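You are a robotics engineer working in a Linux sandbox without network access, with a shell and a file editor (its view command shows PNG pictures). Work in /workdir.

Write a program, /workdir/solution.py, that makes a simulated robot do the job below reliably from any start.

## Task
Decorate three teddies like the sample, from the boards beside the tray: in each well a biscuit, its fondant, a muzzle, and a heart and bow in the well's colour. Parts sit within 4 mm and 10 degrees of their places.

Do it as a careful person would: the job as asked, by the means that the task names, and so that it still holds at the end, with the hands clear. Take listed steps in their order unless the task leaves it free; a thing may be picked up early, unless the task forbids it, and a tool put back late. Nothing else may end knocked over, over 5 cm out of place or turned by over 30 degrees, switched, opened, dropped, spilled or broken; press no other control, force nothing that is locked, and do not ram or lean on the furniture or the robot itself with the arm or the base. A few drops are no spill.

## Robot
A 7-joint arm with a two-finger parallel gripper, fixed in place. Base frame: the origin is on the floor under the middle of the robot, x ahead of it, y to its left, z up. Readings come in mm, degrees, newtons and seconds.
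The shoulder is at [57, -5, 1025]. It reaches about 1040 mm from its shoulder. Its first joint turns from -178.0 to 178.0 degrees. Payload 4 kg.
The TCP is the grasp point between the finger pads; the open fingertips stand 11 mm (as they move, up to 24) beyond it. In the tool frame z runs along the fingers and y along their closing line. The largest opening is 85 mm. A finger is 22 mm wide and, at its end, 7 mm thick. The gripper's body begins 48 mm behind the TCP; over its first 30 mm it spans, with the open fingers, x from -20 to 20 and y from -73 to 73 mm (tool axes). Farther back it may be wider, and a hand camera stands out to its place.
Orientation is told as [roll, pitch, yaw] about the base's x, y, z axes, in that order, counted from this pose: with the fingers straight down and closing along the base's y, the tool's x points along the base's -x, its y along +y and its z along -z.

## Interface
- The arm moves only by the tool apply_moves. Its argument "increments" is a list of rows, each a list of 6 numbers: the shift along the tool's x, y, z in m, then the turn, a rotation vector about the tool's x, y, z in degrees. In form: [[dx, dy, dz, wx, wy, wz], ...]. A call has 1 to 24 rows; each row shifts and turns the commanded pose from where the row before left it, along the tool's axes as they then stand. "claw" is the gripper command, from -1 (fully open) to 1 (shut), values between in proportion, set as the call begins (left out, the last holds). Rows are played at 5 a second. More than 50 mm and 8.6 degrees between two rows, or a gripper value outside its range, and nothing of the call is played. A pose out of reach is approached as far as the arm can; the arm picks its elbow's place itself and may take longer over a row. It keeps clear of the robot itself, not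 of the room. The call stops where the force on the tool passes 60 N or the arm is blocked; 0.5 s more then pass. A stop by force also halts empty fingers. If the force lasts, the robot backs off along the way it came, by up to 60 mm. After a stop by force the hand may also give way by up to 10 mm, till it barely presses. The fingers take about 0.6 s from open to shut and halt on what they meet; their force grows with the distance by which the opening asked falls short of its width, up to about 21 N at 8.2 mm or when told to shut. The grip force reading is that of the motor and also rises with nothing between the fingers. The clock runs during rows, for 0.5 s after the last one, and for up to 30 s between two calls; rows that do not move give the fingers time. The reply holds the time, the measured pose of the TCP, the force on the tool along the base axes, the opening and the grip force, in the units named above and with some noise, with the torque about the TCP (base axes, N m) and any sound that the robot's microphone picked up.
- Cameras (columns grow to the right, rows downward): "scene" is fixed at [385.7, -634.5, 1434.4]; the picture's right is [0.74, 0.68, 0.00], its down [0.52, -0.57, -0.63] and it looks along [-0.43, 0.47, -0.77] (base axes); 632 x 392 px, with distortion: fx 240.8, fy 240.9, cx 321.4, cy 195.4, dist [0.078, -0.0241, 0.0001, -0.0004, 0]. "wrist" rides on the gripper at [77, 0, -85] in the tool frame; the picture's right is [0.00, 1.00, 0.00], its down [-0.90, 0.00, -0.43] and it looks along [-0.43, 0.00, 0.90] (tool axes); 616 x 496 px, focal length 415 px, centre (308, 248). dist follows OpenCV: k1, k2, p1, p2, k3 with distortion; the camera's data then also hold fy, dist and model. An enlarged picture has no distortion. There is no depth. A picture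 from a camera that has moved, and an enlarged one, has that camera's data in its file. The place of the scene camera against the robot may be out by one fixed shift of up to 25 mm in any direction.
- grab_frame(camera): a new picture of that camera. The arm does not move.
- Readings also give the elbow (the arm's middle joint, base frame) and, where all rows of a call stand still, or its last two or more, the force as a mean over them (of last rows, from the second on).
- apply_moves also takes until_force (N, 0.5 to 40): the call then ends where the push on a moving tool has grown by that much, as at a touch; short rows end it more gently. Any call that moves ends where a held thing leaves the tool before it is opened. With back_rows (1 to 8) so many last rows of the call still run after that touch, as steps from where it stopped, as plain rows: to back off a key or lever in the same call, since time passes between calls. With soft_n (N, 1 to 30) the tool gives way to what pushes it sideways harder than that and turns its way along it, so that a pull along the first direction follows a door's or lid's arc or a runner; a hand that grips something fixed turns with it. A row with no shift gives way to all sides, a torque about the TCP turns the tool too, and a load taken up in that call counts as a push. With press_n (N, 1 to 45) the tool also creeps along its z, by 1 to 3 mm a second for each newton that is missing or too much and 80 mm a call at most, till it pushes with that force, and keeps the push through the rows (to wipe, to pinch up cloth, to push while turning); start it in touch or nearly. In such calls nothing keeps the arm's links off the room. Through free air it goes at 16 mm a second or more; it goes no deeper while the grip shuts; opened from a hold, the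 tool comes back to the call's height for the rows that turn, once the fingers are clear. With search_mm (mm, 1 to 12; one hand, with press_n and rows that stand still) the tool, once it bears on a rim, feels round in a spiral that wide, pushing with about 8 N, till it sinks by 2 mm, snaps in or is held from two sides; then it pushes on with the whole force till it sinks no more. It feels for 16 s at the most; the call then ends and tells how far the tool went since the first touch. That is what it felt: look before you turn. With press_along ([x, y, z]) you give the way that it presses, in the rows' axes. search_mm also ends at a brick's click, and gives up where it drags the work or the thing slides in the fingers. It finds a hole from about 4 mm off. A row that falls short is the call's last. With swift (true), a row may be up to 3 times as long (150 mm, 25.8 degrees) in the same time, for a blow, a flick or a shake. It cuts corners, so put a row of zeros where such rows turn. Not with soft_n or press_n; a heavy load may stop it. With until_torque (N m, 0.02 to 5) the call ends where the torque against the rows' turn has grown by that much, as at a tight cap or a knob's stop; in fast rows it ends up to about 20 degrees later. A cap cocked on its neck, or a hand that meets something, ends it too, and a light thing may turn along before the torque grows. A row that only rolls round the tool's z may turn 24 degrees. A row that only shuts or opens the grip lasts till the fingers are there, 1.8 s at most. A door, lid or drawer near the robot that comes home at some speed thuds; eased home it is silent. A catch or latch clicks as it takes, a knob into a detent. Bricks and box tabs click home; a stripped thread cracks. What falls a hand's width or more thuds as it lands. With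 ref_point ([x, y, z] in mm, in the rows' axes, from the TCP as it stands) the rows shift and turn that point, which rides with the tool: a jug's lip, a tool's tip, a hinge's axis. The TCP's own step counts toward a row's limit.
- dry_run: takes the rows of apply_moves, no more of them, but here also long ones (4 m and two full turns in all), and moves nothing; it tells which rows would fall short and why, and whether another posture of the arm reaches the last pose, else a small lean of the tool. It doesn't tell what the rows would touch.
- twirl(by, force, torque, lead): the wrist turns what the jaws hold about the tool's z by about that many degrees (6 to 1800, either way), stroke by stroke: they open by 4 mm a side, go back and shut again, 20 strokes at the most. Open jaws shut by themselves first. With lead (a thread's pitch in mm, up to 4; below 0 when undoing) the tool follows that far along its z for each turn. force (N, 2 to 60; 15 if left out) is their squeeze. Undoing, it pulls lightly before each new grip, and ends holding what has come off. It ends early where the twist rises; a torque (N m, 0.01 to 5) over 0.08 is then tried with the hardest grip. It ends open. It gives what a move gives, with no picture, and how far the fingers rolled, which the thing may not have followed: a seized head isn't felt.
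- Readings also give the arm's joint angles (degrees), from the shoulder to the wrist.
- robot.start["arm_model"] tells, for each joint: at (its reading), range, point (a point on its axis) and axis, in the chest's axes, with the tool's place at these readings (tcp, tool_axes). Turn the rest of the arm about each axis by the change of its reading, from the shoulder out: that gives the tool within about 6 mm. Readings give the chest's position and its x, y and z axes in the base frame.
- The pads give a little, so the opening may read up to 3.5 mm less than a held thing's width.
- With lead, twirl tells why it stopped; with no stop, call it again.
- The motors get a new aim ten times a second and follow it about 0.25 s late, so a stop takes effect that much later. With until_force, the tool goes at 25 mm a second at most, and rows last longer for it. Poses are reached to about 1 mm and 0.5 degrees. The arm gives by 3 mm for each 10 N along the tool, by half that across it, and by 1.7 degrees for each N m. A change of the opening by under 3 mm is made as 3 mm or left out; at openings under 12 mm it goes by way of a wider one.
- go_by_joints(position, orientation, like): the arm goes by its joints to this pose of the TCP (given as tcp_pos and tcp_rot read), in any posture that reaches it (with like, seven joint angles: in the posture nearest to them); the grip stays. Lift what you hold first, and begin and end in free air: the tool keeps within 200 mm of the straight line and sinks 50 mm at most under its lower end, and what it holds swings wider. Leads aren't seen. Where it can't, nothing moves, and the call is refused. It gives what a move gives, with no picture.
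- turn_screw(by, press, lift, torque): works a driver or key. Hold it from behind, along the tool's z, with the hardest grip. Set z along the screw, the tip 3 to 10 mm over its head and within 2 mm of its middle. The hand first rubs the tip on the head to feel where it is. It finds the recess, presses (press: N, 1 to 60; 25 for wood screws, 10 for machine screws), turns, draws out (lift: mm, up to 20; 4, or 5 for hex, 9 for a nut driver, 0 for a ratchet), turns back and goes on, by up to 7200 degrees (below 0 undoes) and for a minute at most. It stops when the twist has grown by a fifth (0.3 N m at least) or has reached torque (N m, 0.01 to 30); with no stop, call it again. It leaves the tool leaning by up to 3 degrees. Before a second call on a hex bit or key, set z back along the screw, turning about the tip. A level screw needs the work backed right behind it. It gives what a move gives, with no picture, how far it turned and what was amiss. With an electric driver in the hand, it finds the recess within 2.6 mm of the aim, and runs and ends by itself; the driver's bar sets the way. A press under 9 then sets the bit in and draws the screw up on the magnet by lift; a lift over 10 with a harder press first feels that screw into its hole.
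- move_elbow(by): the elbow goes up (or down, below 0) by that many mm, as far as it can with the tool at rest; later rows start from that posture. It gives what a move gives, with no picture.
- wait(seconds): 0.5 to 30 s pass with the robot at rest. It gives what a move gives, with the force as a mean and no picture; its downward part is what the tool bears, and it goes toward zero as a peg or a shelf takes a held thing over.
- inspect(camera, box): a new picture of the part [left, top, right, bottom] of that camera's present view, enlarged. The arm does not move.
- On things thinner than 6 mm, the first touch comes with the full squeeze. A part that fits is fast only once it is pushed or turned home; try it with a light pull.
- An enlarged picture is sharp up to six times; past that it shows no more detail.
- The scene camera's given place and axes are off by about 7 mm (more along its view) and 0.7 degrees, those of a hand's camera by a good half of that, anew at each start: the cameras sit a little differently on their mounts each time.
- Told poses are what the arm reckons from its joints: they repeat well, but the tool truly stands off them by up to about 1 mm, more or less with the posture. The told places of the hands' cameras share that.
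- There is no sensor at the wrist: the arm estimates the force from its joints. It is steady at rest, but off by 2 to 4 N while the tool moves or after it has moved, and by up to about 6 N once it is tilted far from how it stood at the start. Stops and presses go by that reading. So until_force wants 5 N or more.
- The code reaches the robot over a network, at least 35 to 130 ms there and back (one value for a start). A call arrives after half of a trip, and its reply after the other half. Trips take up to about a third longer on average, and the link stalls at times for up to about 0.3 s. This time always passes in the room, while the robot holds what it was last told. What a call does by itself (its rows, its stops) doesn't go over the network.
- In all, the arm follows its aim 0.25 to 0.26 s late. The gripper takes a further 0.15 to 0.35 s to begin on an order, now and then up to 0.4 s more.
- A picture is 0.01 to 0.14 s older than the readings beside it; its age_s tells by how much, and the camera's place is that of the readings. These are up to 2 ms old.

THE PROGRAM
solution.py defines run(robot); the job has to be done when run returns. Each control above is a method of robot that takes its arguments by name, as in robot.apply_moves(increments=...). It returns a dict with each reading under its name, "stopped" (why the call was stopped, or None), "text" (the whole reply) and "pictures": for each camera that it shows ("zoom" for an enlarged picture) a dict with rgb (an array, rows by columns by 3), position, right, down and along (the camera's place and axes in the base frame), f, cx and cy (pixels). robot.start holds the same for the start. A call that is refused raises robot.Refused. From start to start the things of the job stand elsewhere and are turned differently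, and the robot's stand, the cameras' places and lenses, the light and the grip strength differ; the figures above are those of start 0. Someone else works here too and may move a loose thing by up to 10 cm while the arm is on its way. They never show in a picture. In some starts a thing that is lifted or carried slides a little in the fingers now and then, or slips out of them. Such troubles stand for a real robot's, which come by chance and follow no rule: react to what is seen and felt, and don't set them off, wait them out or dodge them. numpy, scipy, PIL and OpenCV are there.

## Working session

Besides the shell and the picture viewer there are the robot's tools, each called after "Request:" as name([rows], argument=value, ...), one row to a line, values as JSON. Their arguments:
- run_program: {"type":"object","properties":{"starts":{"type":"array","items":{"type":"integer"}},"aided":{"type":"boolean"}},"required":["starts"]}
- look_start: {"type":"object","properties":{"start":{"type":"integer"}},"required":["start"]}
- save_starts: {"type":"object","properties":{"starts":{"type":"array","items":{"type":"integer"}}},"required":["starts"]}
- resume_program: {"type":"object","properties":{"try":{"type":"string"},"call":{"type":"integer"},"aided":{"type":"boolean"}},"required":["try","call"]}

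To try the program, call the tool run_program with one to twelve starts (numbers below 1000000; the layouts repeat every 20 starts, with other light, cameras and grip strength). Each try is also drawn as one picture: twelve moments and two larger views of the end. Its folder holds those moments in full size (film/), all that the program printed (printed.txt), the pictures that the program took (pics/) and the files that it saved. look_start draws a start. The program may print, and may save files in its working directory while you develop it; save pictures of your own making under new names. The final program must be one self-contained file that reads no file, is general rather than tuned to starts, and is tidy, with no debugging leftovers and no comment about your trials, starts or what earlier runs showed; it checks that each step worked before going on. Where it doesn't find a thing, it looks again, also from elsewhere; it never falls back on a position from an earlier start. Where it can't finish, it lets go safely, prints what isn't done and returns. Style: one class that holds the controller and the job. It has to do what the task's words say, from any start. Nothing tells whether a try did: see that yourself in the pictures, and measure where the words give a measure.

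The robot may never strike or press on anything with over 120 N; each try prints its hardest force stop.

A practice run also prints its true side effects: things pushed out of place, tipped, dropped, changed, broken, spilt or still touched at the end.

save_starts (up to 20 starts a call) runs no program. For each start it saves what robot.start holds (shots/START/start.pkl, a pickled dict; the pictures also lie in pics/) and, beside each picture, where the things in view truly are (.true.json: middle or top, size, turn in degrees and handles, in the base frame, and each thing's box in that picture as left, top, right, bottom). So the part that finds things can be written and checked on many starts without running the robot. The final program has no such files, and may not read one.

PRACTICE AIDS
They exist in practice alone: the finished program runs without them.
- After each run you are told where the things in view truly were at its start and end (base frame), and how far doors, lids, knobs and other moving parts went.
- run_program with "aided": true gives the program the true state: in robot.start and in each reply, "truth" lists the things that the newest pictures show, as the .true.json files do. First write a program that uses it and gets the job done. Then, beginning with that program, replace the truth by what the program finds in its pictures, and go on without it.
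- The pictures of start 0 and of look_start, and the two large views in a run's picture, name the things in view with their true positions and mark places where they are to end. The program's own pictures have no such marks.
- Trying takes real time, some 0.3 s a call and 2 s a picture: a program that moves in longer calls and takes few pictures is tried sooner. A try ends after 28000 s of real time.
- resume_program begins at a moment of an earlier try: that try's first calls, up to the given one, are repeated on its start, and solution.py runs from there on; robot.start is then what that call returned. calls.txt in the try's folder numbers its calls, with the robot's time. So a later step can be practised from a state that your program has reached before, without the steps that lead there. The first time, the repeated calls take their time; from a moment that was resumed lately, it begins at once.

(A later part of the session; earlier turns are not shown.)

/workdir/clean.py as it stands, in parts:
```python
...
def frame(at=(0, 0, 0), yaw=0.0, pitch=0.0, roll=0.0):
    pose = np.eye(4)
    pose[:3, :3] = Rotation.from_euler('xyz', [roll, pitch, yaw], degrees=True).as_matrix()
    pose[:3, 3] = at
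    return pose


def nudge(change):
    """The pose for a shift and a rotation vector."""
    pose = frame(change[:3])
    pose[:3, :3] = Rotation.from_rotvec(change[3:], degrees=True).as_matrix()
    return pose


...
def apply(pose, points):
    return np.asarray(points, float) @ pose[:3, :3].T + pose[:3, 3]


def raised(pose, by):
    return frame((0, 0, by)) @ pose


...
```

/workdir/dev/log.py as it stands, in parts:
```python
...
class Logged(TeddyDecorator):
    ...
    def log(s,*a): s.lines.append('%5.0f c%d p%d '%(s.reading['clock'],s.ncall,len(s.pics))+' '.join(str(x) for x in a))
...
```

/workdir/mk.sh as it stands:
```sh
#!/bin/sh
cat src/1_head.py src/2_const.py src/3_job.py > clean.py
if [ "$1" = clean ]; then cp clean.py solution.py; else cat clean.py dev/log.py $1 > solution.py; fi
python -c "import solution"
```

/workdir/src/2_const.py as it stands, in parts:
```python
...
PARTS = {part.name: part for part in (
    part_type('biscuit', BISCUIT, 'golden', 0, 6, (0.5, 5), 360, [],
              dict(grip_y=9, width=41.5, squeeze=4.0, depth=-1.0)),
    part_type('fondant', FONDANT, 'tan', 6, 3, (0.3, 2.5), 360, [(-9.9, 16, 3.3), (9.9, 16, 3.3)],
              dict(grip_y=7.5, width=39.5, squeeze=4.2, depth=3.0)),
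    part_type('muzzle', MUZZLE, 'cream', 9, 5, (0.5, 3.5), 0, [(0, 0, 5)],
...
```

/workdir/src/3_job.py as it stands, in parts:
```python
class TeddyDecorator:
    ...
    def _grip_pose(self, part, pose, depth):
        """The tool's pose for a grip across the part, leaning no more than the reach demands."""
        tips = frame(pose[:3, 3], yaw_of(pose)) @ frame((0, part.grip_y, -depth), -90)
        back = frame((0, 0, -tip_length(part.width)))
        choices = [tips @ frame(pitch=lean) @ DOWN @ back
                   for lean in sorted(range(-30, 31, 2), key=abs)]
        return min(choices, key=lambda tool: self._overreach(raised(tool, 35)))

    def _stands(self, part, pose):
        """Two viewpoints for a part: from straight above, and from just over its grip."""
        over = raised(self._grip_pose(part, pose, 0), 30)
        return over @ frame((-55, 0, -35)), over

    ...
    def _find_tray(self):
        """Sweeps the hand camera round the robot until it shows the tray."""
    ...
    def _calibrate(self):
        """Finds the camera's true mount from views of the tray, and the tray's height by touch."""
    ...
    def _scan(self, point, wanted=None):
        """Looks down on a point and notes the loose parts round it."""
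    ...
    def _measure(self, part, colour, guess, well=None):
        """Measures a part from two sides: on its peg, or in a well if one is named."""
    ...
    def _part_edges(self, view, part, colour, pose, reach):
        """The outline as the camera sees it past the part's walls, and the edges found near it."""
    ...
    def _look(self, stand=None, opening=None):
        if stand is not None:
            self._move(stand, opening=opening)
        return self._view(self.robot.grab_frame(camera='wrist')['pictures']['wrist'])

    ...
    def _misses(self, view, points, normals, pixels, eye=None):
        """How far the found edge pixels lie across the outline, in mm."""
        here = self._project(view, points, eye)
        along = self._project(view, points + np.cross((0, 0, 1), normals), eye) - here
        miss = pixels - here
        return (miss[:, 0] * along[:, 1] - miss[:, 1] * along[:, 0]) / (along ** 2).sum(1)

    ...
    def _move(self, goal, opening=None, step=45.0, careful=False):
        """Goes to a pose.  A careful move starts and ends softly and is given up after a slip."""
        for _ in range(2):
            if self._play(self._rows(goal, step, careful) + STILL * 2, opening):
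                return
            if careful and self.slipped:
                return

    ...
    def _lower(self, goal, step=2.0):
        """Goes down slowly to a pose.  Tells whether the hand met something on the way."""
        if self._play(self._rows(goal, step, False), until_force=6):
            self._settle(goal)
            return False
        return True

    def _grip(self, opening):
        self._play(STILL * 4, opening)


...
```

Request:
run_program(starts=[1,3,4,6,7,8,9,5], aided=true)

```text
start 1: the program ran to its end; ended at 548 s after 371 calls; force stops 0; side effects: none; picture: runs/015_start1/film.png
truly, at the start (base frame, mm): teddy tray middle [463.0, 442.0, 754.0], turned -53.0 degrees; bare teddy biscuit middle [180.0, 729.0, 765.0], turned -49.0 degrees; fondant teddy cover middle [613.0, 293.0, 764.0], turned -45.0 degrees; sugar muzzle middle [161.0, 604.0, 764.0], turned -49.0 degrees; bare teddy biscuit middle [234.0, 668.0, 765.0], turned -49.0 degrees; fondant teddy cover middle [671.0, 235.0, 764.0], turned -45.0 degrees; sugar muzzle middle [191.0, 570.0, 764.0], turned -49.0 degrees; tummy heart middle [542.0, 248.0, 764.0], turned -45.0 degrees; bare teddy biscuit middle [288.0, 606.0, 765.0], turned -49.0 degrees; fondant teddy cover middle [729.0, 177.0, 764.0], turned -45.0 degrees; sugar muzzle middle [220.0, 536.0, 764.0], turned -49.0 degrees; tummy heart middle [599.0, 192.0, 764.0], turned -45.0 degrees; biscuit board middle [195.0, 633.0, 756.0], turned -49.0 degrees; sample teddy middle [110.0, 665.0, 763.0], turned -49.0 degrees
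truly, at the end (base frame, mm): teddy tray middle [463.0, 442.0, 754.0], turned -53.0 degrees; bare teddy biscuit middle [414.0, 513.0, 758.0], turned -52.0 degrees; fondant teddy cover middle [415.0, 514.0, 763.0], turned -53.0 degrees; sugar muzzle middle [420.0, 518.0, 767.0], turned -48.0 degrees; tummy heart middle [402.0, 504.0, 767.0], turned -54.0 degrees; sugar bow middle [433.0, 527.0, 767.0], turned -54.0 degrees; bare teddy biscuit middle [466.0, 445.0, 758.0], turned -52.0 degrees; fondant teddy cover middle [467.0, 444.0, 763.0], turned -54.0 degrees; sugar muzzle middle [472.0, 448.0, 767.0], turned -48.0 degrees; tummy heart middle [454.0, 436.0, 767.0], turned -54.0 degrees; sugar bow middle [485.0, 458.0, 767.0], turned -54.0 degrees; bare teddy biscuit middle [519.0, 375.0, 758.0], turned -53.0 degrees; fondant teddy cover middle [519.0, 375.0, 763.0], turned -53.0 degrees; sugar muzzle middle [524.0, 379.0, 767.0], turned -49.0 degrees; tummy heart middle [505.0, 367.0, 767.0], turned -54.0 degrees; sugar bow middle [537.0, 389.0, 767.0], turned -53.0 degrees
truly, parts that move: pink gift box lid turns from 0 (shut) to 125 (open) degrees: -0 at the start, -0 to -0 on the way, -0 at the end; kitchen scale tare button slides from 0 (shut) to 2 (open) mm: -0 at the start, -0 to -0 on the way, -0 at the end
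All three teddies are decorated.
bis0 0.4/1/0 bis1 0.6/1/0 bis2 1.3/0/0 fon0 1.1/0/0 fon1 0.9/-1/0 fon2 1.3/0/0 muz0 0.7/0/0 muz1 0.7/0/0 muz2 1.0/0/0 hea0 0.2/-1/0 hea1 0.9/-1/0 hea2 0.8/-1/0 bow0 0.7/-1/0 bow1 0.8/-1/0 bow2 1.1/0/0
cpu 36 pics 98 notes 5
  214 c131 p36 !!  measure fondant tan None None true(415 514 z761-764 y-53 t0 58x58x4) 
  489 c328 p83 !! scan [246. 654. 755.] {('bow', 'green'): []}
  493 c330 p84 !! scan [632. 193. 755.] {('bow', 'green'): []}
  498 c332 p85 !! scan [162. 590. 755.] {('bow', 'green'): []}

start 3: the program ran to its end; ended at 719 s after 527 calls; force stops 0; side effects: none; picture: runs/015_start3/film.png
truly, at the start (base frame, mm): teddy tray middle [389.0, 408.0, 754.0], turned -47.0 degrees; bare teddy biscuit middle [144.0, 705.0, 765.0], turned -52.0 degrees; fondant teddy cover middle [553.0, 265.0, 764.0], turned -39.0 degrees; tummy heart middle [611.0, 112.0, 764.0], turned -39.0 degrees; sugar bow middle [499.0, 165.0, 765.0], turned -39.0 degrees; bare teddy biscuit middle [195.0, 641.0, 765.0], turned -52.0 degrees; fondant teddy cover middle [617.0, 213.0, 764.0], turned -39.0 degrees; tummy heart middle [487.0, 213.0, 764.0], turned -39.0 degrees; sugar bow middle [561.0, 114.0, 765.0], turned -39.0 degrees; bare teddy biscuit middle [246.0, 577.0, 765.0], turned -52.0 degrees; fondant teddy cover middle [680.0, 161.0, 764.0], turned -39.0 degrees; tummy heart middle [549.0, 163.0, 764.0], turned -39.0 degrees; sugar bow middle [623.0, 63.0, 764.0], turned -39.0 degrees; drying board middle [584.0, 173.0, 756.0], turned -39.0 degrees; rolling pin middle [608.0, 452.0, 763.0], turned 170.0 degrees
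truly, at the end (base frame, mm): teddy tray middle [389.0, 408.0, 754.0], turned -47.0 degrees; bare teddy biscuit middle [333.0, 473.0, 758.0], turned -47.0 degrees; fondant teddy cover middle [334.0, 474.0, 763.0], turned -47.0 degrees; tummy heart middle [321.0, 462.0, 767.0], turned -49.0 degrees; sugar bow middle [349.0, 488.0, 767.0], turned -48.0 degrees; bare teddy biscuit middle [392.0, 411.0, 758.0], turned -48.0 degrees; fondant teddy cover middle [393.0, 411.0, 763.0], turned -47.0 degrees; sugar muzzle middle [339.0, 478.0, 767.0], turned -53.0 degrees; tummy heart middle [380.0, 400.0, 767.0], turned -49.0 degrees; sugar bow middle [409.0, 425.0, 767.0], turned -47.0 degrees; bare teddy biscuit middle [451.0, 347.0, 758.0], turned -45.0 degrees; fondant teddy cover middle [532.0, 300.0, 757.0], turned -44.0 degrees; sugar muzzle middle [397.0, 415.0, 767.0], turned -53.0 degrees; tummy heart middle [550.0, 163.0, 764.0], turned -40.0 degrees; sugar bow middle [623.0, 63.0, 764.0], turned -40.0 degrees; rolling pin middle [608.0, 452.0, 763.0], turned 170.0 degrees
truly, parts that move: kitchen scale tare button slides from 0 (shut) to 2 (open) mm: -0 at the start, -0 to -0 on the way, -0 at the end; pink gift box lid turns from 0 (shut) to 125 (open) degrees: -0 at the start, -0 to -0 on the way, -0 at the end
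Not done: fondant in the green well, muzzle in the green well, heart in the green well, bow in the green well
bis0 0.7/0/0 bis1 0.3/-1/0 bis2 0.9/2/0 fon0 0.8/0/0 fon1 1.1/0/0 fon2 85.5/0/0 muz0 0.7/0/0 muz1 0.5/0/0 muz2 85.7/0/0 hea0 1.4/-2/0 hea1 0.6/-2/0 hea2 86.3/-2/0 bow0 1.2/-1/0 bow1 1.2/0/0 bow2 84.8/0/0
cpu 49 pics 120 notes 35
   83 c39 p12 !! stop [450.5, 362.2, 806.0] [0.4, 0.2, 0.1] 38.0 stopped in row 18: the held thing left the tool; the commanded pose is -6.0
   83 c39 p12 !!  put failed biscuit [450.5, 362.2, 806.0] true(415 388 z759-765 y-48 t0 60x60x6)
   85 c41 p13 !! scan [450. 362. 806.] {('biscuit', 'golden'): ['(195.1 641.0 762.0 y-54.0 t0.0)', '(145.1 706.0 762.0 y-54.0 t0.0)', '(416.4 388.1 762.0 y-48.0 t0.0)']}
  251 c157 p40 !! stop [488.0, 328.2, 802.2] [0.4, -0.3, 0.3] 35.2 stopped in row 15: the held thing left the tool; the commanded pose is 1.3

start 4: the program ran to its end; ended at 1206 s after 881 calls; force stops 0; side effects: td muzzle2 broken; picture: runs/015_start4/film.png
truly, at the start (base frame, mm): teddy tray middle [407.0, 410.0, 754.0], turned -35.0 degrees; bare teddy biscuit middle [149.0, 677.0, 765.0], turned -43.0 degrees; fondant teddy cover middle [595.0, 261.0, 764.0], turned -45.0 degrees; sugar muzzle middle [143.0, 550.0, 764.0], turned -43.0 degrees; tummy heart middle [637.0, 102.0, 764.0], turned -45.0 degrees; sugar bow middle [531.0, 166.0, 765.0], turned -45.0 degrees; bare teddy biscuit middle [209.0, 622.0, 765.0], turned -43.0 degrees; fondant teddy cover middle [653.0, 203.0, 764.0], turned -45.0 degrees; sugar muzzle middle [177.0, 520.0, 764.0], turned -43.0 degrees; tummy heart middle [524.0, 215.0, 764.0], turned -45.0 degrees; sugar bow middle [587.0, 109.0, 765.0], turned -45.0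 degrees; bare teddy biscuit middle [269.0, 566.0, 765.0], turned -43.0 degrees; fondant teddy cover middle [710.0, 145.0, 764.0], turned -45.0 degrees; sugar muzzle middle [210.0, 489.0, 764.0], turned -43.0 degrees; tummy heart middle [580.0, 159.0, 764.0], turned -45.0 degrees; sugar bow middle [644.0, 53.0, 764.0], turned -45.0 degrees
truly, at the end (base frame, mm): teddy tray middle [408.0, 411.0, 754.0], turned -35.0 degrees; bare teddy biscuit middle [339.0, 464.0, 758.0], turned -35.0 degrees; fondant teddy cover middle [340.0, 464.0, 763.0], turned -37.0 degrees; sugar muzzle middle [344.0, 469.0, 767.0], turned -47.0 degrees; tummy heart middle [330.0, 451.0, 767.0], turned -40.0 degrees; sugar bow middle [353.0, 480.0, 767.0], turned -36.0 degrees; bare teddy biscuit middle [410.0, 414.0, 758.0], turned -35.0 degrees; fondant teddy cover middle [418.0, 398.0, 763.0], turned -38.0 degrees; sugar muzzle middle [412.0, 417.0, 767.0], turned -52.0 degrees; tummy heart middle [401.0, 401.0, 767.0], turned -37.0 degrees; sugar bow middle [436.0, 444.0, 760.0], turned -68.0 degrees; bare teddy biscuit middle [481.0, 364.0, 758.0], turned -35.0 degrees; fondant teddy cover middle [479.0, 360.0, 763.0], turned -32.0 degrees; sugar muzzle middle [489.0, 363.0, 770.0], turned 87.0 degrees; tummy heart middle [470.0, 351.0, 767.0], turned -39.0 degrees; sugar bow middle [503.0, 397.0, 757.0], turned -59.0 degrees
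Not done: bow in the purple well, muzzle in the green well, bow in the green well
bis0 0.9/0/0 bis1 0.4/0/0 bis2 1.0/0/0 fon0 0.4/-2/0 fon1 18.0/-3/0 fon2 5.2/3/0 muz0 0.4/0/0 muz1 3.8/0/0 muz2 9.0/0/90 hea0 1.0/-5/0 hea1 0.7/-2/0 hea2 2.2/-4/0 bow0 2.1/-1/0 bow1 19.3/-33/90 bow2 18.8/-24/180
cpu 64 pics 250 notes 83
  262 c168 p42 !! stop [209.2, 489.6, 785.6] [1.2, 1.1, -1.0] 12.0 stopped in row 4: the held thing left the tool; the commanded pose is  -25.7
  293 c189 p47 !! stop [176.3, 520.4, 785.6] [-0.4, -0.6, -0.5] 12.5 stopped in row 4: the held thing left the tool; the commanded pose is  -30.5
  355 c238 p56 !!   held muzzle [-0.1  2.1  0. ] m 0.93 dots 1 (345.6 470.9 782.7 y-36.4 t0.0) true(344 469 z780-785 y-46 t1 14x14x5) w 12.0 15.8
  425 c290 p68 !! scan [136. 547. 755.] {('heart', 'purple'): []}

start 6: the program ran to its end; ended at 574 s after 391 calls; force stops 0; side effects: td fondant0 broken; td fondant2 broken; picture: runs/015_start6/film.png
truly, at the start (base frame, mm): teddy tray middle [438.0, 437.0, 754.0], turned -48.0 degrees; bare teddy biscuit middle [195.0, 714.0, 765.0], turned -45.0 degrees; fondant teddy cover middle [594.0, 303.0, 764.0], turned -41.0 degrees; sugar muzzle middle [184.0, 588.0, 764.0], turned -45.0 degrees; tummy heart middle [649.0, 149.0, 764.0], turned -41.0 degrees; sugar bow middle [538.0, 204.0, 765.0], turned -41.0 degrees; bare teddy biscuit middle [253.0, 656.0, 765.0], turned -45.0 degrees; fondant teddy cover middle [656.0, 250.0, 764.0], turned -41.0 degrees; sugar muzzle middle [216.0, 556.0, 764.0], turned -45.0 degrees; tummy heart middle [527.0, 253.0, 764.0], turned -41.0 degrees; sugar bow middle [599.0, 152.0, 765.0], turned -41.0 degrees; bare teddy biscuit middle [311.0, 598.0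, 765.0], turned -45.0 degrees; fondant teddy cover middle [719.0, 197.0, 764.0], turned -41.0 degrees; sugar muzzle middle [248.0, 524.0, 764.0], turned -45.0 degrees; tummy heart middle [588.0, 201.0, 764.0], turned -41.0 degrees; biscuit board middle [216.0, 620.0, 756.0], turned -45.0 degrees
truly, at the end (base frame, mm): teddy tray middle [438.0, 437.0, 754.0], turned -48.0 degrees; bare teddy biscuit middle [385.0, 505.0, 758.0], turned -49.0 degrees; fondant teddy cover middle [385.0, 504.0, 763.0], turned -50.0 degrees; sugar muzzle middle [446.0, 445.0, 767.0], turned -44.0 degrees; tummy heart middle [371.0, 493.0, 767.0], turned -51.0 degrees; sugar bow middle [400.0, 518.0, 767.0], turned -49.0 degrees; bare teddy biscuit middle [442.0, 440.0, 758.0], turned -48.0 degrees; fondant teddy cover middle [442.0, 440.0, 763.0], turned -49.0 degrees; sugar muzzle middle [504.0, 380.0, 767.0], turned -45.0 degrees; tummy heart middle [428.0, 429.0, 767.0], turned -53.0 degrees; sugar bow middle [459.0, 454.0, 767.0], turned -50.0 degrees; bare teddy biscuit middle [498.0, 376.0, 758.0], turned -48.0 degrees; fondant teddy cover middle [500.0, 375.0, 763.0], turned -50.0 degrees; sugar muzzle middle [389.0, 509.0, 767.0], turned -44.0 degrees; tummy heart middle [486.0, 365.0, 767.0], turned -52.0 degrees; sugar bow middle [515.0, 389.0, 767.0], turned -51.0 degrees
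All three teddies are decorated.
bis0 2.1/-1/0 bis1 1.1/0/0 bis2 0.6/0/0 fon0 1.6/-2/0 fon1 1.1/-1/0 fon2 1.7/-2/0 muz0 0.8/0/0 muz1 0.7/0/0 muz2 0.5/0/0 hea0 0.9/-3/0 hea1 1.5/-5/0 hea2 1.1/-4/0 bow0 0.7/-1/0 bow1 1.5/-2/0 bow2 1.8/-3/0
cpu 38 pics 101 notes 9
  166 c96 p27 !! stop [599.1, 307.7, 781.9] [0.1, 1.4, -1.2] 39.1 stopped in row 4: the held thing left the tool; the commanded pose is  25.3
  231 c140 p37 !! stop [723.8, 200.6, 782.0] [0.4, 0.4, -1.3] 38.9 stopped in row 4: the held thing left the tool; the commanded pose is  35.9
  318 c203 p52 !! scan [206. 631. 755.] {('muzzle', 'cream'): []}
  322 c205 p53 !! scan [626. 202. 755.] {('muzzle', 'cream'): []}

start 7: the program ran to its end; ended at 1411 s after 997 calls; force stops 0; side effects: td fondant0 broken; td heart2 broken; picture: runs/015_start7/film.png
truly, at the start (base frame, mm): teddy tray middle [525.0, 380.0, 754.0], turned -44.0 degrees; bare teddy biscuit middle [270.0, 639.0, 765.0], turned -49.0 degrees; fondant teddy cover middle [675.0, 213.0, 764.0], turned -39.0 degrees; sugar muzzle middle [251.0, 514.0, 764.0], turned -49.0 degrees; tummy heart middle [735.0, 61.0, 764.0], turned -39.0 degrees; bare teddy biscuit middle [324.0, 577.0, 765.0], turned -49.0 degrees; fondant teddy cover middle [739.0, 162.0, 764.0], turned -39.0 degrees; sugar muzzle middle [280.0, 480.0, 764.0], turned -49.0 degrees; tummy heart middle [610.0, 161.0, 764.0], turned -39.0 degrees; bare teddy biscuit middle [378.0, 515.0, 765.0], turned -49.0 degrees; fondant teddy cover middle [803.0, 111.0, 764.0], turned -39.0 degrees; sugar muzzle middle [310.0, 446.0, 764.0], turned -49.0 degrees; tummy heart middle [673.0, 111.0, 764.0], turned -39.0 degrees; sample teddy middle [200.0, 575.0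, 763.0], turned -49.0 degrees; biscuit board middle [285.0, 543.0, 756.0], turned -49.0 degrees; fondant bear middle [380.0, 685.0, 758.0]
truly, at the end (base frame, mm): teddy tray middle [524.0, 382.0, 754.0], turned -45.0 degrees; bare teddy biscuit middle [466.0, 446.0, 758.0], turned -45.0 degrees; fondant teddy cover middle [472.0, 426.0, 763.0], turned -56.0 degrees; sugar muzzle middle [531.0, 390.0, 767.0], turned -52.0 degrees; tummy heart middle [453.0, 433.0, 767.0], turned -45.0 degrees; sugar bow middle [494.0, 472.0, 757.0], turned -43.0 degrees; bare teddy biscuit middle [527.0, 384.0, 758.0], turned -43.0 degrees; fondant teddy cover middle [529.0, 384.0, 763.0], turned -45.0 degrees; sugar muzzle middle [468.0, 468.0, 768.0], turned 125.0 degrees; tummy heart middle [515.0, 373.0, 767.0], turned -49.0 degrees; sugar bow middle [543.0, 399.0, 767.0], turned -45.0 degrees; bare teddy biscuit middle [587.0, 324.0, 758.0], turned -45.0 degrees; fondant teddy cover middle [596.0, 312.0, 763.0], turned -43.0 degrees; sugar muzzle middle [466.0, 448.0, 768.0], turned -135.0 degrees; tummy heart middle [575.0, 312.0, 767.0], turned -51.0 degrees; sugar bow middle [605.0, 339.0, 767.0], turned -45.0 degrees
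truly, parts that move: pink gift box lid turns from 0 (shut) to 125 (open) degrees: -0 at the start, -0 to -0 on the way, -0 at the end; kitchen scale tare button slides from 0 (shut) to 2 (open) mm: -0 at the start, -0 to -0 on the way, -0 at the end
Not done: muzzle in the pink well, bow in the pink well, muzzle in the green well, heart in the green well
bis0 0.4/0/0 bis1 0.8/2/0 bis2 0.6/0/0 fon0 20.5/-11/0 fon1 2.3/0/0 fon2 14.6/2/0 muz0 7.5/0/90 muz1 0.8/0/0 muz2 86.7/0/0 hea0 2.7/0/0 hea1 1.2/-4/0 hea2 2.0/-6/0 bow0 18.3/2/0 bow1 1.8/0/0 bow2 1.7/0/0
cpu 79 pics 281 notes 134
  168 c101 p27 !! stop [679.9, 219.5, 779.5] [1.7, -1.2, 0.1] 38.7 stopped in row 4: the held thing left the tool; the commanded pose is  36.9
  199 c122 p32 !! stop [743.6, 168.1, 781.3] [0.3, -0.4, 0.5] 39.3 stopped in row 4: the held thing left the tool; the commanded pose is  40.4
  317 c207 p52 !! scan [277. 555. 755.] {('muzzle', 'cream'): []}
  321 c209 p53 !! scan [729. 159. 755.] {('muzzle', 'cream'): []}

start 8: the program ran to its end; ended at 557 s after 395 calls; force stops 0; side effects: none; picture: runs/015_start8/film.png
truly, at the start (base frame, mm): teddy tray middle [552.0, 323.0, 754.0], turned -58.0 degrees; bare teddy biscuit middle [300.0, 614.0, 765.0], turned -51.0 degrees; fondant teddy cover middle [705.0, 179.0, 764.0], turned -38.0 degrees; tummy heart middle [768.0, 27.0, 764.0], turned -38.0 degrees; sugar bow middle [654.0, 77.0, 765.0], turned -38.0 degrees; bare teddy biscuit middle [352.0, 550.0, 765.0], turned -51.0 degrees; fondant teddy cover middle [770.0, 129.0, 764.0], turned -38.0 degrees; tummy heart middle [641.0, 125.0, 764.0], turned -38.0 degrees; sugar bow middle [718.0, 28.0, 765.0], turned -38.0 degrees; bare teddy biscuit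 middle [404.0, 487.0, 765.0], turned -51.0 degrees; fondant teddy cover middle [835.0, 79.0, 764.0], turned -38.0 degrees; tummy heart middle [704.0, 76.0, 764.0], turned -38.0 degrees; sugar bow middle [781.0, -21.0, 764.0], turned -38.0 degrees
truly, at the end (base frame, mm): teddy tray middle [552.0, 323.0, 754.0], turned -58.0 degrees; bare teddy biscuit middle [510.0, 399.0, 758.0], turned -59.0 degrees; fondant teddy cover middle [511.0, 399.0, 763.0], turned -59.0 degrees; sugar muzzle middle [561.0, 329.0, 767.0], turned -47.0 degrees; tummy heart middle [497.0, 390.0, 767.0], turned -61.0 degrees; sugar bow middle [530.0, 409.0, 767.0], turned -59.0 degrees; bare teddy biscuit middle [555.0, 325.0, 758.0], turned -57.0 degrees; fondant teddy cover middle [556.0, 325.0, 763.0], turned -58.0 degrees; sugar muzzle middle [606.0, 255.0, 767.0], turned -48.0 degrees; tummy heart middle [543.0, 317.0, 767.0], turned -61.0 degrees; sugar bow middle [574.0, 337.0, 767.0], turned -59.0 degrees; bare teddy biscuit middle [601.0, 252.0, 758.0], turned -58.0 degrees; fondant teddy cover middle [601.0, 252.0, 763.0], turned -59.0 degrees; sugar muzzle middle [516.0, 402.0, 767.0], turned -48.0 degrees; tummy heart middle [587.0, 243.0, 767.0], turned -61.0 degrees; sugar bow middle [620.0, 264.0, 767.0], turned -58.0 degrees
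truly, parts that move: pink gift box lid turns from 0 (shut) to 125 (open) degrees: -0 at the start, -0 to -0 on the way, -0 at the end; kitchen scale tare button slides from 0 (shut) to 2 (open) mm: -0 at the start, -0 to -0 on the way, -0 at the end
All three teddies are decorated.
bis0 1.0/-1/0 bis1 0.4/1/0 bis2 0.2/0/0 fon0 1.5/-1/0 fon1 0.6/0/0 fon2 0.2/-1/0 muz0 0.3/0/0 muz1 0.4/0/0 muz2 1.3/0/0 hea0 0.4/-3/0 hea1 0.8/-3/0 hea2 1.3/-3/0 bow0 1.5/-1/0 bow1 0.5/-1/0 bow2 0.1/0/0
cpu 36 pics 97 notes 5
  199 c126 p32 !! stop [773.1, 131.4, 781.5] [-0.3, -0.9, -0.6] 39.2 stopped in row 4: the held thing left the tool; the commanded pose is  40.2
  316 c212 p52 !! scan [356. 554. 755.] {('muzzle', 'cream'): []}
  320 c214 p53 !! scan [696.  59. 755.] {('muzzle', 'cream'): []}
  324 c216 p54 !! scan [266. 499. 755.] {('muzzle', 'cream'): ['(334.2 418.8 762.3 y-58.4 t0.0)']}

start 9: the program ran to its end; ended at 2249 s after 1705 calls; force stops 0; side effects: td fondant0 broken; td muzzle0 broken; td muzzle1 broken; td fondant2 broken; td muzzle2 broken; picture: runs/015_start9/film.png
truly, at the start (base frame, mm): teddy tray middle [438.0, 395.0, 754.0], turned -47.0 degrees; bare teddy biscuit middle [176.0, 655.0, 765.0], turned -41.0 degrees; fondant teddy cover middle [620.0, 229.0, 764.0], turned -49.0 degrees; tummy heart middle [652.0, 68.0, 764.0], turned -49.0 degrees; sugar bow middle [550.0, 139.0, 765.0], turned -49.0 degrees; bare teddy biscuit middle [238.0, 601.0, 765.0], turned -41.0 degrees; fondant teddy cover middle [674.0, 167.0, 764.0], turned -49.0 degrees; tummy heart middle [547.0, 188.0, 764.0], turned -49.0 degrees; sugar bow middle [603.0, 78.0, 765.0], turned -49.0 degrees; bare teddy biscuit middle [300.0, 548.0, 765.0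], turned -41.0 degrees; fondant teddy cover middle [728.0, 106.0, 764.0], turned -49.0 degrees; sugar muzzle middle [243.0, 469.0, 764.0], turned -41.0 degrees; tummy heart middle [599.0, 128.0, 764.0], turned -49.0 degrees; sugar bow middle [656.0, 18.0, 764.0], turned -49.0 degrees
truly, at the end (base frame, mm): teddy tray middle [450.0, 381.0, 754.0], turned -47.0 degrees; bare teddy biscuit middle [395.0, 445.0, 758.0], turned -46.0 degrees; fondant teddy cover middle [390.0, 424.0, 763.0], turned -49.0 degrees; sugar muzzle middle [508.0, 334.0, 763.0], turned -42.0 degrees; tummy heart middle [380.0, 424.0, 766.0], turned -50.0 degrees; sugar bow middle [408.0, 465.0, 763.0], turned -50.0 degrees; bare teddy biscuit middle [453.0, 384.0, 758.0], turned -47.0 degrees; fondant teddy cover middle [452.0, 385.0, 763.0], turned -48.0 degrees; sugar muzzle middle [463.0, 395.0, 767.0], turned -59.0 degrees; tummy heart middle [429.0, 380.0, 771.0], turned 177.0 degrees; sugar bow middle [481.0, 413.0, 757.0], turned -49.0 degrees; bare teddy biscuit middle [512.0, 322.0, 758.0], turned -47.0 degrees; fondant teddy cover middle [511.0, 305.0, 763.0], turned -48.0 degrees; sugar muzzle middle [405.0, 429.0, 769.0], turned 102.0 degrees; tummy heart middle [498.0, 309.0, 771.0], turned -135.0 degrees; sugar bow middle [538.0, 347.0, 760.0], turned -50.0 degrees
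truly, parts that move: kitchen scale tare button slides from 0 (shut) to 2 (open) mm: -0 at the start, -0 to -0 on the way, -0 at the end; pink gift box lid turns from 0 (shut) to 125 (open) degrees: -0 at the start, -0 to -0 on the way, -0 at the end
Not done: muzzle in the pink well, heart in the pink well, bow in the pink well, muzzle in the purple well, heart in the purple well, bow in the purple well, muzzle in the green well, heart in the green well, bow in the green well
bis0 1.8/1/0 bis1 0.3/0/0 bis2 1.2/0/0 fon0 23.0/-2/0 fon1 1.6/-1/0 fon2 15.8/-1/0 muz0 23.3/0/90 muz1 8.2/0/0 muz2 12.5/0/0 hea0 12.4/-3/0 hea1 15.5/-136/90 hea2 6.5/-88/90 bow0 5.1/-3/0 bow1 20.2/-2/180 bow2 17.2/-3/90
cpu 105 pics 482 notes 204
  166 c95 p27 !! stop [626.6, 234.6, 780.8] [-0.9, -1.6, 0.4] 41.2 stopped in row 4: the held thing left the tool; the commanded pose is  16.7
  199 c117 p32 !! stop [680.3, 173.0, 781.6] [-1.1, -1.2, 1.3] 48.4 stopped in row 4: the held thing left the tool; the commanded pose is  23.7
  231 c138 p37 !! stop [734.5, 110.7, 781.5] [-0.3, -1.3, -0.5] 38.4 stopped in row 4: the held thing left the tool; the commanded pose is  30.5
  265 c162 p42 !! stop [209.6, 498.7, 785.3] [-1.4, -1.5, 0.6] 12.0 stopped in row 4: the held thing left the tool; the commanded pose is  -33.5

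start 5: the program ran to its end; ended at 719 s after 529 calls; force stops 0; side effects: none; picture: runs/015_start5/film.png
truly, at the start (base frame, mm): teddy tray middle [536.0, 328.0, 754.0], turned -48.0 degrees; bare teddy biscuit middle [299.0, 609.0, 765.0], turned -49.0 degrees; fondant teddy cover middle [700.0, 189.0, 764.0], turned -37.0 degrees; sugar muzzle middle [279.0, 484.0, 764.0], turned -49.0 degrees; tummy heart middle [764.0, 38.0, 764.0], turned -37.0 degrees; sugar bow middle [650.0, 86.0, 765.0], turned -37.0 degrees; bare teddy biscuit middle [353.0, 547.0, 765.0], turned -49.0 degrees; fondant teddy cover middle [766.0, 140.0, 764.0], turned -37.0 degrees; sugar muzzle middle [308.0, 450.0, 764.0], turned -49.0 degrees; tummy heart middle [636.0, 134.0, 764.0], turned -37.0 degrees; sugar bow middle [714.0, 38.0, 765.0], turned -37.0 degrees; bare teddy biscuit middle [406.0, 485.0, 765.0], turned -49.0 degrees; fondant teddy cover middle [831.0, 90.0, 764.0], turned -37.0 degrees; sugar muzzle middle [338.0, 416.0, 764.0], turned -49.0 degrees; tummy heart middle [700.0, 86.0, 764.0], turned -37.0 degrees; sugar bow middle [778.0, -10.0, 764.0], turned -37.0 degrees
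truly, at the end (base frame, mm): teddy tray middle [535.0, 327.0, 754.0], turned -48.0 degrees; bare teddy biscuit middle [480.0, 393.0, 758.0], turned -47.0 degrees; fondant teddy cover middle [482.0, 394.0, 763.0], turned -49.0 degrees; sugar muzzle middle [485.0, 398.0, 767.0], turned -49.0 degrees; tummy heart middle [470.0, 382.0, 767.0], turned -49.0 degrees; sugar bow middle [497.0, 408.0, 767.0], turned -48.0 degrees; bare teddy biscuit middle [538.0, 330.0, 758.0], turned -48.0 degrees; fondant teddy cover middle [539.0, 330.0, 763.0], turned -49.0 degrees; sugar muzzle middle [542.0, 333.0, 767.0], turned -63.0 degrees; tummy heart middle [527.0, 319.0, 767.0], turned -51.0 degrees; sugar bow middle [555.0, 344.0, 767.0], turned -48.0 degrees; bare teddy biscuit middle [595.0, 266.0, 758.0], turned -47.0 degrees; fondant teddy cover middle [596.0, 265.0, 763.0], turned -48.0 degrees; sugar muzzle middle [600.0, 270.0, 767.0], turned -50.0 degrees; tummy heart middle [583.0, 255.0, 767.0], turned -49.0 degrees; sugar bow middle [612.0, 280.0, 767.0], turned -49.0 degrees
truly, parts that move: pink gift box lid turns from 0 (shut) to 125 (open) degrees: -0 at the start, -0 to -0 on the way, -0 at the end; kitchen scale tare button slides from 0 (shut) to 2 (open) mm: -0 at the start, -0 to -0 on the way, -0 at the end
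All three teddies are decorated.
bis0 0.7/1/0 bis1 0.3/0/0 bis2 0.6/1/0 fon0 1.6/-1/0 fon1 1.1/-1/0 fon2 0.9/0/0 muz0 0.7/0/0 muz1 1.8/0/0 muz2 0.8/0/0 hea0 1.6/-1/0 hea1 0.6/-3/0 hea2 1.1/-1/0 bow0 0.7/0/0 bow1 0.8/0/0 bow2 0.9/-1/0
cpu 47 pics 125 notes 24
   76 c36 p12 !! stop [445.5, 452.1, 806.5] [-1.2, 1.0, -1.3] 37.7 stopped in row 6: the held thing left the tool; the commanded pose is  -14.5
   76 c36 p12 !!  put failed biscuit [445.5, 452.1, 806.5] true(418 476 z755-774 y-49 t12 60x60x6)
   78 c38 p13 !! scan [446. 452. 806.] {('biscuit', 'golden'): ['(351.7 546.3 761.7 y-48.0 t0.0)', '(298.7 608.3 761.7 y-48.0 t0.0)', '(416.4 476.0 761.7 y-48.0 t0.0)']}
   94 c50 p15 !!  pick biscuit False lean 0 w 52.5 F 0.2 true(418 475 z754-774 y-54 t12 60x60x6)
```

```bash
cd /workdir; for s in 6 7 8 9 4; do echo == $s; grep -E "FILL|grip|left the tool" runs/015_start$s/log.txt | awk '/FILL . fondant/{f=1} /FILL . heart/{f=0} f' | cut -c1-110 | head -34; done
```

```text
== 6
  152 c86 p25 FILL 0 fondant
  166 c96 p27 !! stop [599.1, 307.7, 781.9] [0.1, 1.4, -1.2] 39.1 stopped in row 4: the held thing left the to
  168 c97 p27   grip ask 35.3 w 36.4 F 3.7 [599.1, 307.7, 782.0] [0.1, 0.1, -130.5]
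  169 c98 p27   grip ask 32.2 w 34.8 F 9.9 [599.2, 307.7, 782.2] [0.1, 0.1, -130.5]
  185 c109 p30 FILL 1 fondant
  198 c117 p32   grip ask 38.5 w 39.1 F 2.1 [661.2, 254.9, 781.9] [0.0, -0.1, -130.6]
  200 c118 p32   grip ask 35.3 w 37.6 F 8.6 [661.1, 254.9, 782.1] [0.0, 0.0, -130.6]
  218 c132 p35 FILL 2 fondant
  231 c140 p37 !! stop [723.8, 200.6, 782.0] [0.4, 0.4, -1.3] 38.9 stopped in row 4: the held thing left the t
  234 c142 p37   grip ask 32.2 w 34.8 F 8.6 [723.8, 200.3, 782.0] [-0.1, 0.0, -130.6]
  250 c153 p40 FILL 2 muzzle
  261 c161 p42   grip ask 12.5 w 13.7 F 4.5 [216.8, 555.1, 785.5] [0.1, 0.0, -138.6]
  263 c162 p42   grip ask 9.3 w 13.2 F 16.1 [216.8, 555.1, 785.5] [0.1, 0.0, -138.6]
  280 c173 p45 FILL 1 muzzle
  293 c184 p47   grip ask 12.5 w 13.7 F 4.3 [185.1, 587.3, 785.4] [0.1, -0.1, -138.5]
  295 c185 p47   grip ask 9.3 w 12.8 F 14.9 [185.1, 587.3, 785.4] [0.1, -0.1, -138.5]
  313 c199 p50 FILL 0 muzzle
  340 c218 p56   grip ask 12.5 w 13.7 F 3.2 [248.0, 524.4, 786.0] [0.0, 0.0, -138.4]
  342 c219 p56   grip ask 9.3 w 13.2 F 14.9 [248.0, 524.4, 786.0] [0.0, 0.0, -138.4]
== 7
  155 c93 p25 FILL 0 fondant
  168 c101 p27 !! stop [679.9, 219.5, 779.5] [1.7, -1.2, 0.1] 38.7 stopped in row 4: the held thing left the t
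  169 c102 p27   grip ask 35.3 w 36.0 F 5.9 [680.0, 219.5, 779.8] [-0.2, 0.0, -128.5]
  171 c103 p27   grip ask 32.2 w 35.1 F 13.1 [680.0, 219.5, 779.9] [-0.2, 0.0, -128.5]
  187 c114 p30 FILL 1 fondant
  199 c122 p32 !! stop [743.6, 168.1, 781.3] [0.3, -0.4, 0.5] 39.3 stopped in row 4: the held thing left the t
  201 c123 p32   grip ask 35.3 w 36.3 F 4.8 [743.6, 168.1, 781.4] [-0.1, -0.1, -128.5]
  202 c124 p32   grip ask 32.2 w 35.1 F 14.8 [743.6, 168.1, 781.5] [-0.1, -0.1, -128.5]
  218 c135 p35 FILL 2 fondant
  230 c143 p37   grip ask 38.5 w 39.3 F 2.7 [804.9, 114.2, 780.3] [-0.1, 11.8, -128.3]
  232 c144 p37   grip ask 35.3 w 37.5 F 9.7 [804.9, 114.2, 780.5] [-0.1, 11.8, -128.3]
  250 c158 p40 FILL 2 muzzle
  262 c166 p42   grip ask 12.5 w 13.5 F 4.8 [279.9, 478.2, 784.7] [0.1, 0.0, -134.1]
  264 c167 p42   grip ask 9.3 w 13.2 F 17.1 [279.9, 478.2, 785.0] [0.0, 0.0, -134.1]
  280 c179 p45 FILL 1 muzzle
  292 c188 p47   grip ask 12.5 w 13.5 F 2.2 [250.3, 512.3, 784.6] [0.1, 0.0, -134.1]
  294 c189 p47   grip ask 9.3 w 12.9 F 16.1 [250.2, 512.4, 784.8] [0.0, 0.0, -134.1]
  312 c203 p50 FILL 0 muzzle
  337 c220 p56   grip ask 12.5 w 13.5 F 3.0 [309.7, 444.7, 784.7] [0.0, -0.1, -133.9]
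  339 c221 p56   grip ask 9.3 w 13.2 F 16.4 [309.5, 444.7, 785.0] [0.0, -0.1, -133.9]
== 8
  156 c95 p25 FILL 0 fondant
  169 c106 p27   grip ask 38.5 w 39.6 F 1.6 [710.5, 183.5, 781.3] [-0.1, 0.0, -127.8]
  171 c107 p27   grip ask 35.3 w 37.6 F 6.0 [710.6, 183.5, 781.5] [-0.1, 0.0, -127.8]
  187 c118 p30 FILL 1 fondant
  199 c126 p32 !! stop [773.1, 131.4, 781.5] [-0.3, -0.9, -0.6] 39.2 stopped in row 4: the held thing left the
  200 c127 p32   grip ask 35.3 w 36.4 F 2.9 [773.1, 131.5, 781.6] [-0.1, 5.7, -127.7]
  202 c128 p32   grip ask 32.2 w 35.2 F 8.0 [773.1, 131.5, 781.7] [-0.1, 5.7, -127.7]
  218 c139 p35 FILL 2 fondant
  230 c148 p37   grip ask 38.5 w 39.2 F 2.2 [835.1, 77.3, 780.2] [-0.1, 20.1, -127.9]
  232 c149 p37   grip ask 35.3 w 37.6 F 6.4 [835.1, 77.3, 780.4] [-0.1, 20.1, -127.9]
  250 c163 p40 FILL 2 muzzle
  264 c174 p42   grip ask 12.5 w 13.6 F 3.4 [305.2, 452.1, 785.7] [0.0, -0.1, -148.5]
  265 c175 p42   grip ask 9.3 w 13.2 F 11.8 [305.2, 452.1, 785.7] [0.0, -0.1, -148.5]
  282 c187 p45 FILL 1 muzzle
  293 c195 p47   grip ask 12.5 w 13.6 F 3.3 [277.2, 487.5, 785.4] [0.1, -0.1, -148.5]
  295 c196 p47   grip ask 9.3 w 12.8 F 11.1 [277.1, 487.6, 785.5] [0.0, -0.1, -148.5]
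  311 c208 p50 FILL 0 muzzle
  336 c227 p56   grip ask 12.5 w 13.6 F 2.0 [334.6, 418.0, 785.4] [0.1, 0.0, -148.3]
  338 c228 p56   grip ask 9.3 w 13.2 F 10.4 [334.3, 418.0, 785.6] [0.1, 0.0, -148.3]
== 9
  153 c87 p25 FILL 0 fondant
  166 c95 p27 !! stop [626.6, 234.6, 780.8] [-0.9, -1.6, 0.4] 41.2 stopped in row 4: the held thing left the t
  166 c95 p27   grip ask 38.5 w 41.2 F 0.0 [626.6, 234.6, 780.8] [0.1, 0.0, -138.6]
  167 c96 p27   grip ask 35.3 w 36.4 F 1.9 [626.6, 234.7, 780.9] [0.1, 0.0, -138.6]
  169 c97 p27   grip ask 32.2 w 34.8 F 13.0 [626.6, 234.7, 781.2] [0.1, 0.0, -138.6]
  185 c108 p30 FILL 1 fondant
  199 c117 p32 !! stop [680.3, 173.0, 781.6] [-1.1, -1.2, 1.3] 48.4 stopped in row 4: the held thing left the 
  199 c117 p32   grip ask 38.5 w 48.4 F 0.0 [680.3, 173.0, 781.6] [0.1, 0.1, -138.4]
  201 c118 p32   grip ask 35.3 w 38.0 F 10.1 [680.4, 173.1, 781.9] [0.1, 0.1, -138.4]
  218 c130 p35 FILL 2 fondant
  231 c138 p37 !! stop [734.5, 110.7, 781.5] [-0.3, -1.3, -0.5] 38.4 stopped in row 4: the held thing left the
  232 c139 p37   grip ask 35.3 w 36.0 F 5.2 [734.5, 110.6, 781.7] [-0.1, 0.0, -138.5]
  234 c140 p37   grip ask 32.2 w 34.8 F 12.2 [734.6, 110.6, 781.8] [-0.1, 0.0, -138.5]
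  250 c151 p40 FILL 2 muzzle
  265 c162 p42 !! stop [209.6, 498.7, 785.3] [-1.4, -1.5, 0.6] 12.0 stopped in row 4: the held thing left the 
  267 c163 p42   grip ask 9.3 w 10.4 F 7.0 [209.5, 498.7, 785.9] [-0.1, 0.2, -136.8]
  268 c164 p42   grip ask 6.2 w 10.0 F 22.0 [209.5, 498.8, 786.1] [-0.1, 0.1, -136.8]
  299 c193 p54 FILL 1 muzzle
  311 c201 p56 !! stop [175.5, 527.8, 786.0] [-1.2, -1.4, -0.3] 15.9 stopped in row 4: the held thing left the
  311 c201 p56   grip ask 12.5 w 15.9 F 1.5 [175.5, 527.8, 786.0] [-0.1, -0.1, -136.9]
  312 c202 p56   grip ask 9.3 w 10.8 F 3.5 [175.5, 527.8, 786.0] [-0.2, -0.1, -136.9]
  332 c218 p61 FILL 0 muzzle
  359 c237 p67 !! stop [244.1, 469.1, 786.0] [0.5, -1.2, -0.3] 12.4 stopped in row 4: the held thing left the 
  360 c238 p67   grip ask 9.3 w 10.4 F 4.1 [244.1, 469.1, 786.1] [0.1, 0.1, -136.7]
  362 c239 p67   grip ask 6.2 w 10.0 F 21.2 [244.0, 469.1, 786.2] [0.1, 0.1, -136.7]
== 4
  155 c95 p25 FILL 0 fondant
  167 c104 p27   grip ask 38.5 w 39.3 F 1.6 [599.8, 265.1, 781.2] [0.1, 0.0, -135.0]
  170 c105 p27   grip ask 35.3 w 37.2 F 8.8 [599.7, 265.1, 781.5] [0.1, 0.0, -135.0]
  186 c116 p30 FILL 1 fondant
  200 c126 p32   grip ask 38.5 w 39.3 F 2.0 [657.2, 208.2, 781.3] [-0.1, 0.1, -135.0]
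  201 c127 p32   grip ask 35.3 w 37.2 F 10.5 [657.2, 208.2, 781.5] [-0.1, 0.1, -135.0]
  218 c138 p35 FILL 2 fondant
  231 c146 p37   grip ask 38.5 w 39.3 F 2.3 [715.6, 149.8, 781.6] [0.0, -0.1, -135.1]
  232 c147 p37   grip ask 35.3 w 37.2 F 11.0 [715.7, 149.8, 781.8] [0.0, -0.1, -135.1]
  249 c159 p40 FILL 2 muzzle
  262 c168 p42 !! stop [209.2, 489.6, 785.6] [1.2, 1.1, -1.0] 12.0 stopped in row 4: the held thing left the t
  264 c169 p42   grip ask 9.3 w 10.4 F 5.0 [209.3, 489.4, 786.1] [-0.1, -0.1, -125.5]
  265 c170 p42   grip ask 6.2 w 9.9 F 21.2 [209.3, 489.3, 786.2] [-0.1, -0.1, -125.5]
  281 c181 p45 FILL 1 muzzle
  293 c189 p47 !! stop [176.3, 520.4, 785.6] [-0.4, -0.6, -0.5] 12.5 stopped in row 4: the held thing left the
  294 c190 p47   grip ask 9.3 w 10.9 F 6.3 [176.4, 520.5, 785.8] [-0.1, 0.1, -125.5]
  312 c204 p50 FILL 0 muzzle
  323 c212 p52   grip ask 12.5 w 13.5 F 2.3 [143.2, 550.6, 785.4] [-0.2, 0.1, -125.4]
  324 c213 p52   grip ask 9.3 w 12.5 F 11.3 [143.2, 550.6, 785.4] [-0.2, 0.1, -125.4]
  350 c234 p55   grip ask 12.5 w 12.7 F 1.6 [343.7, 468.5, 790.9] [0.1, 0.0, -125.4]
  352 c235 p55   grip ask 9.3 w 12.0 F 15.7 [343.8, 468.5, 790.9] [0.1, 0.0, -125.4]
  374 c253 p58   grip ask 12.5 w 12.5 F 3.6 [342.5, 466.4, 788.6] [0.0, 0.1, -125.6]
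  375 c254 p58   grip ask 9.3 w 12.0 F 12.8 [342.5, 466.4, 788.7] [0.0, 0.1, -125.6]
```

```bash
cd /workdir && ls runs/015_start9; sed -n 88,104p runs/015_start9/calls.txt | cut -c1-330
```

```text
calls.txt
film
film.png
log.txt
pics
pics.pkl
printed.txt
solution.py
88 153.2 s grab_frame
89 156.4 s apply_moves
90 156.5 s grab_frame
91 158.2 s apply_moves
92 158.3 s grab_frame
93 160.1 s apply_moves
94 162.1 s apply_moves
95 163.9 s apply_moves
96 165.7 s apply_moves
97 167.1 s apply_moves
98 168.9 s apply_moves
99 170.5 s apply_moves
100 175.9 s apply_moves
101 176.0 s grab_frame
102 177.5 s apply_moves
103 178.8 s apply_moves
104 180.7 s apply_moves
```

```bash
cd /workdir && cat > dev/x2.py <<'EOF'
import copy
WID=dict(fondant=40.4,muzzle=14.0,heart=19.2,bow=21.2)
STR=dict(a=[3.1,-4.9],b=[3.6,0.4,-4.9],c=[2.7,-0.5,-4.9],d=[-4.9])
CYC=8
class X(Logged):
    def scale(j,views,part,pose,colour):
        s=1.0
        for reach in (3,2,1.5):
            q=copy.copy(part); q.points=part.points*(s,1,1); q.dots=[]
            edges=[(v,*j._part_edges(v,q,colour,pose,reach)) for v in views]
            def misses(x):
                m=pose@nudge(np.r_[x[0],x[1],0,0,0,x[2]*bool(part.period)])
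                return np.concatenate([j._misses(v,apply(m,rim*(1+x[3],1,1)+x[4]*part.normals),part.normals@m[:3,:3].T,px)[c&sh] for v,rim,px,c,sh in edges]+[x*1e-3])
            x=least_squares(misses,np.zeros(5),loss='cauchy',f_scale=reach/4).x
            pose=pose@nudge(np.r_[x[0],x[1],0,0,0,x[2]*bool(part.period)]); s*=1+x[3]
        return 100-100*s
    def run(s):
        s._find_tray(); s._calibrate()
        for st in ((-300,-45),(300,-15),(-300,-150),(300,-140)): s._scan(apply(s.tray,(*st,0)))
        k=int(s.robot.start['tcp_pos'][0]*10); out=[]; rng=np.random.default_rng(k); keys=list(STR)
        for (name,colour),poses in s.stock.items():
            if name not in WID or colour=='yellow': continue
            part=PARTS[name]; W=WID[name]
            for guess in poses:
                f=s._measure(part,colour,guess)
                if not f: continue
                k+=1; key=keys[k%len(keys)]; line=f'{name[:3]} {key}:'
                g=s._grip_pose(part,f.pose,part.depth); s._move(raised(g,12),opening=W+10,step=20); s._lower(g)
                for i in range(CYC):
                    s.slipped=False; at=''
                    for off in STR[key]:
                        s._grip(W+off)
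                        if s.slipped and not at: at='L%.1f:'%off
                    r=s.reading; line+=' %s%.1f/%d'%(at,r['width'],r['gripper_force'])
                    s._grip(W+10)
                    if at: break
                    s._move(g@frame((0,rng.uniform(-.7,.7),0)))
                s._move(raised(s.aim,25),step=15)
                vs=[s._look(st,W+20) for st in s._stands(part,f.pose)]
                out.append(line+' dent %.1f'%s.scale(vs,part,f.pose,colour))
        open('x.txt','w').write('\n'.join(out)+'\n')
    def score(s): pass
    def note(s,*a): s.log('!!',*a)
Logged=X
EOF
./mk.sh dev/x2.py
```

```text
(no output)
```

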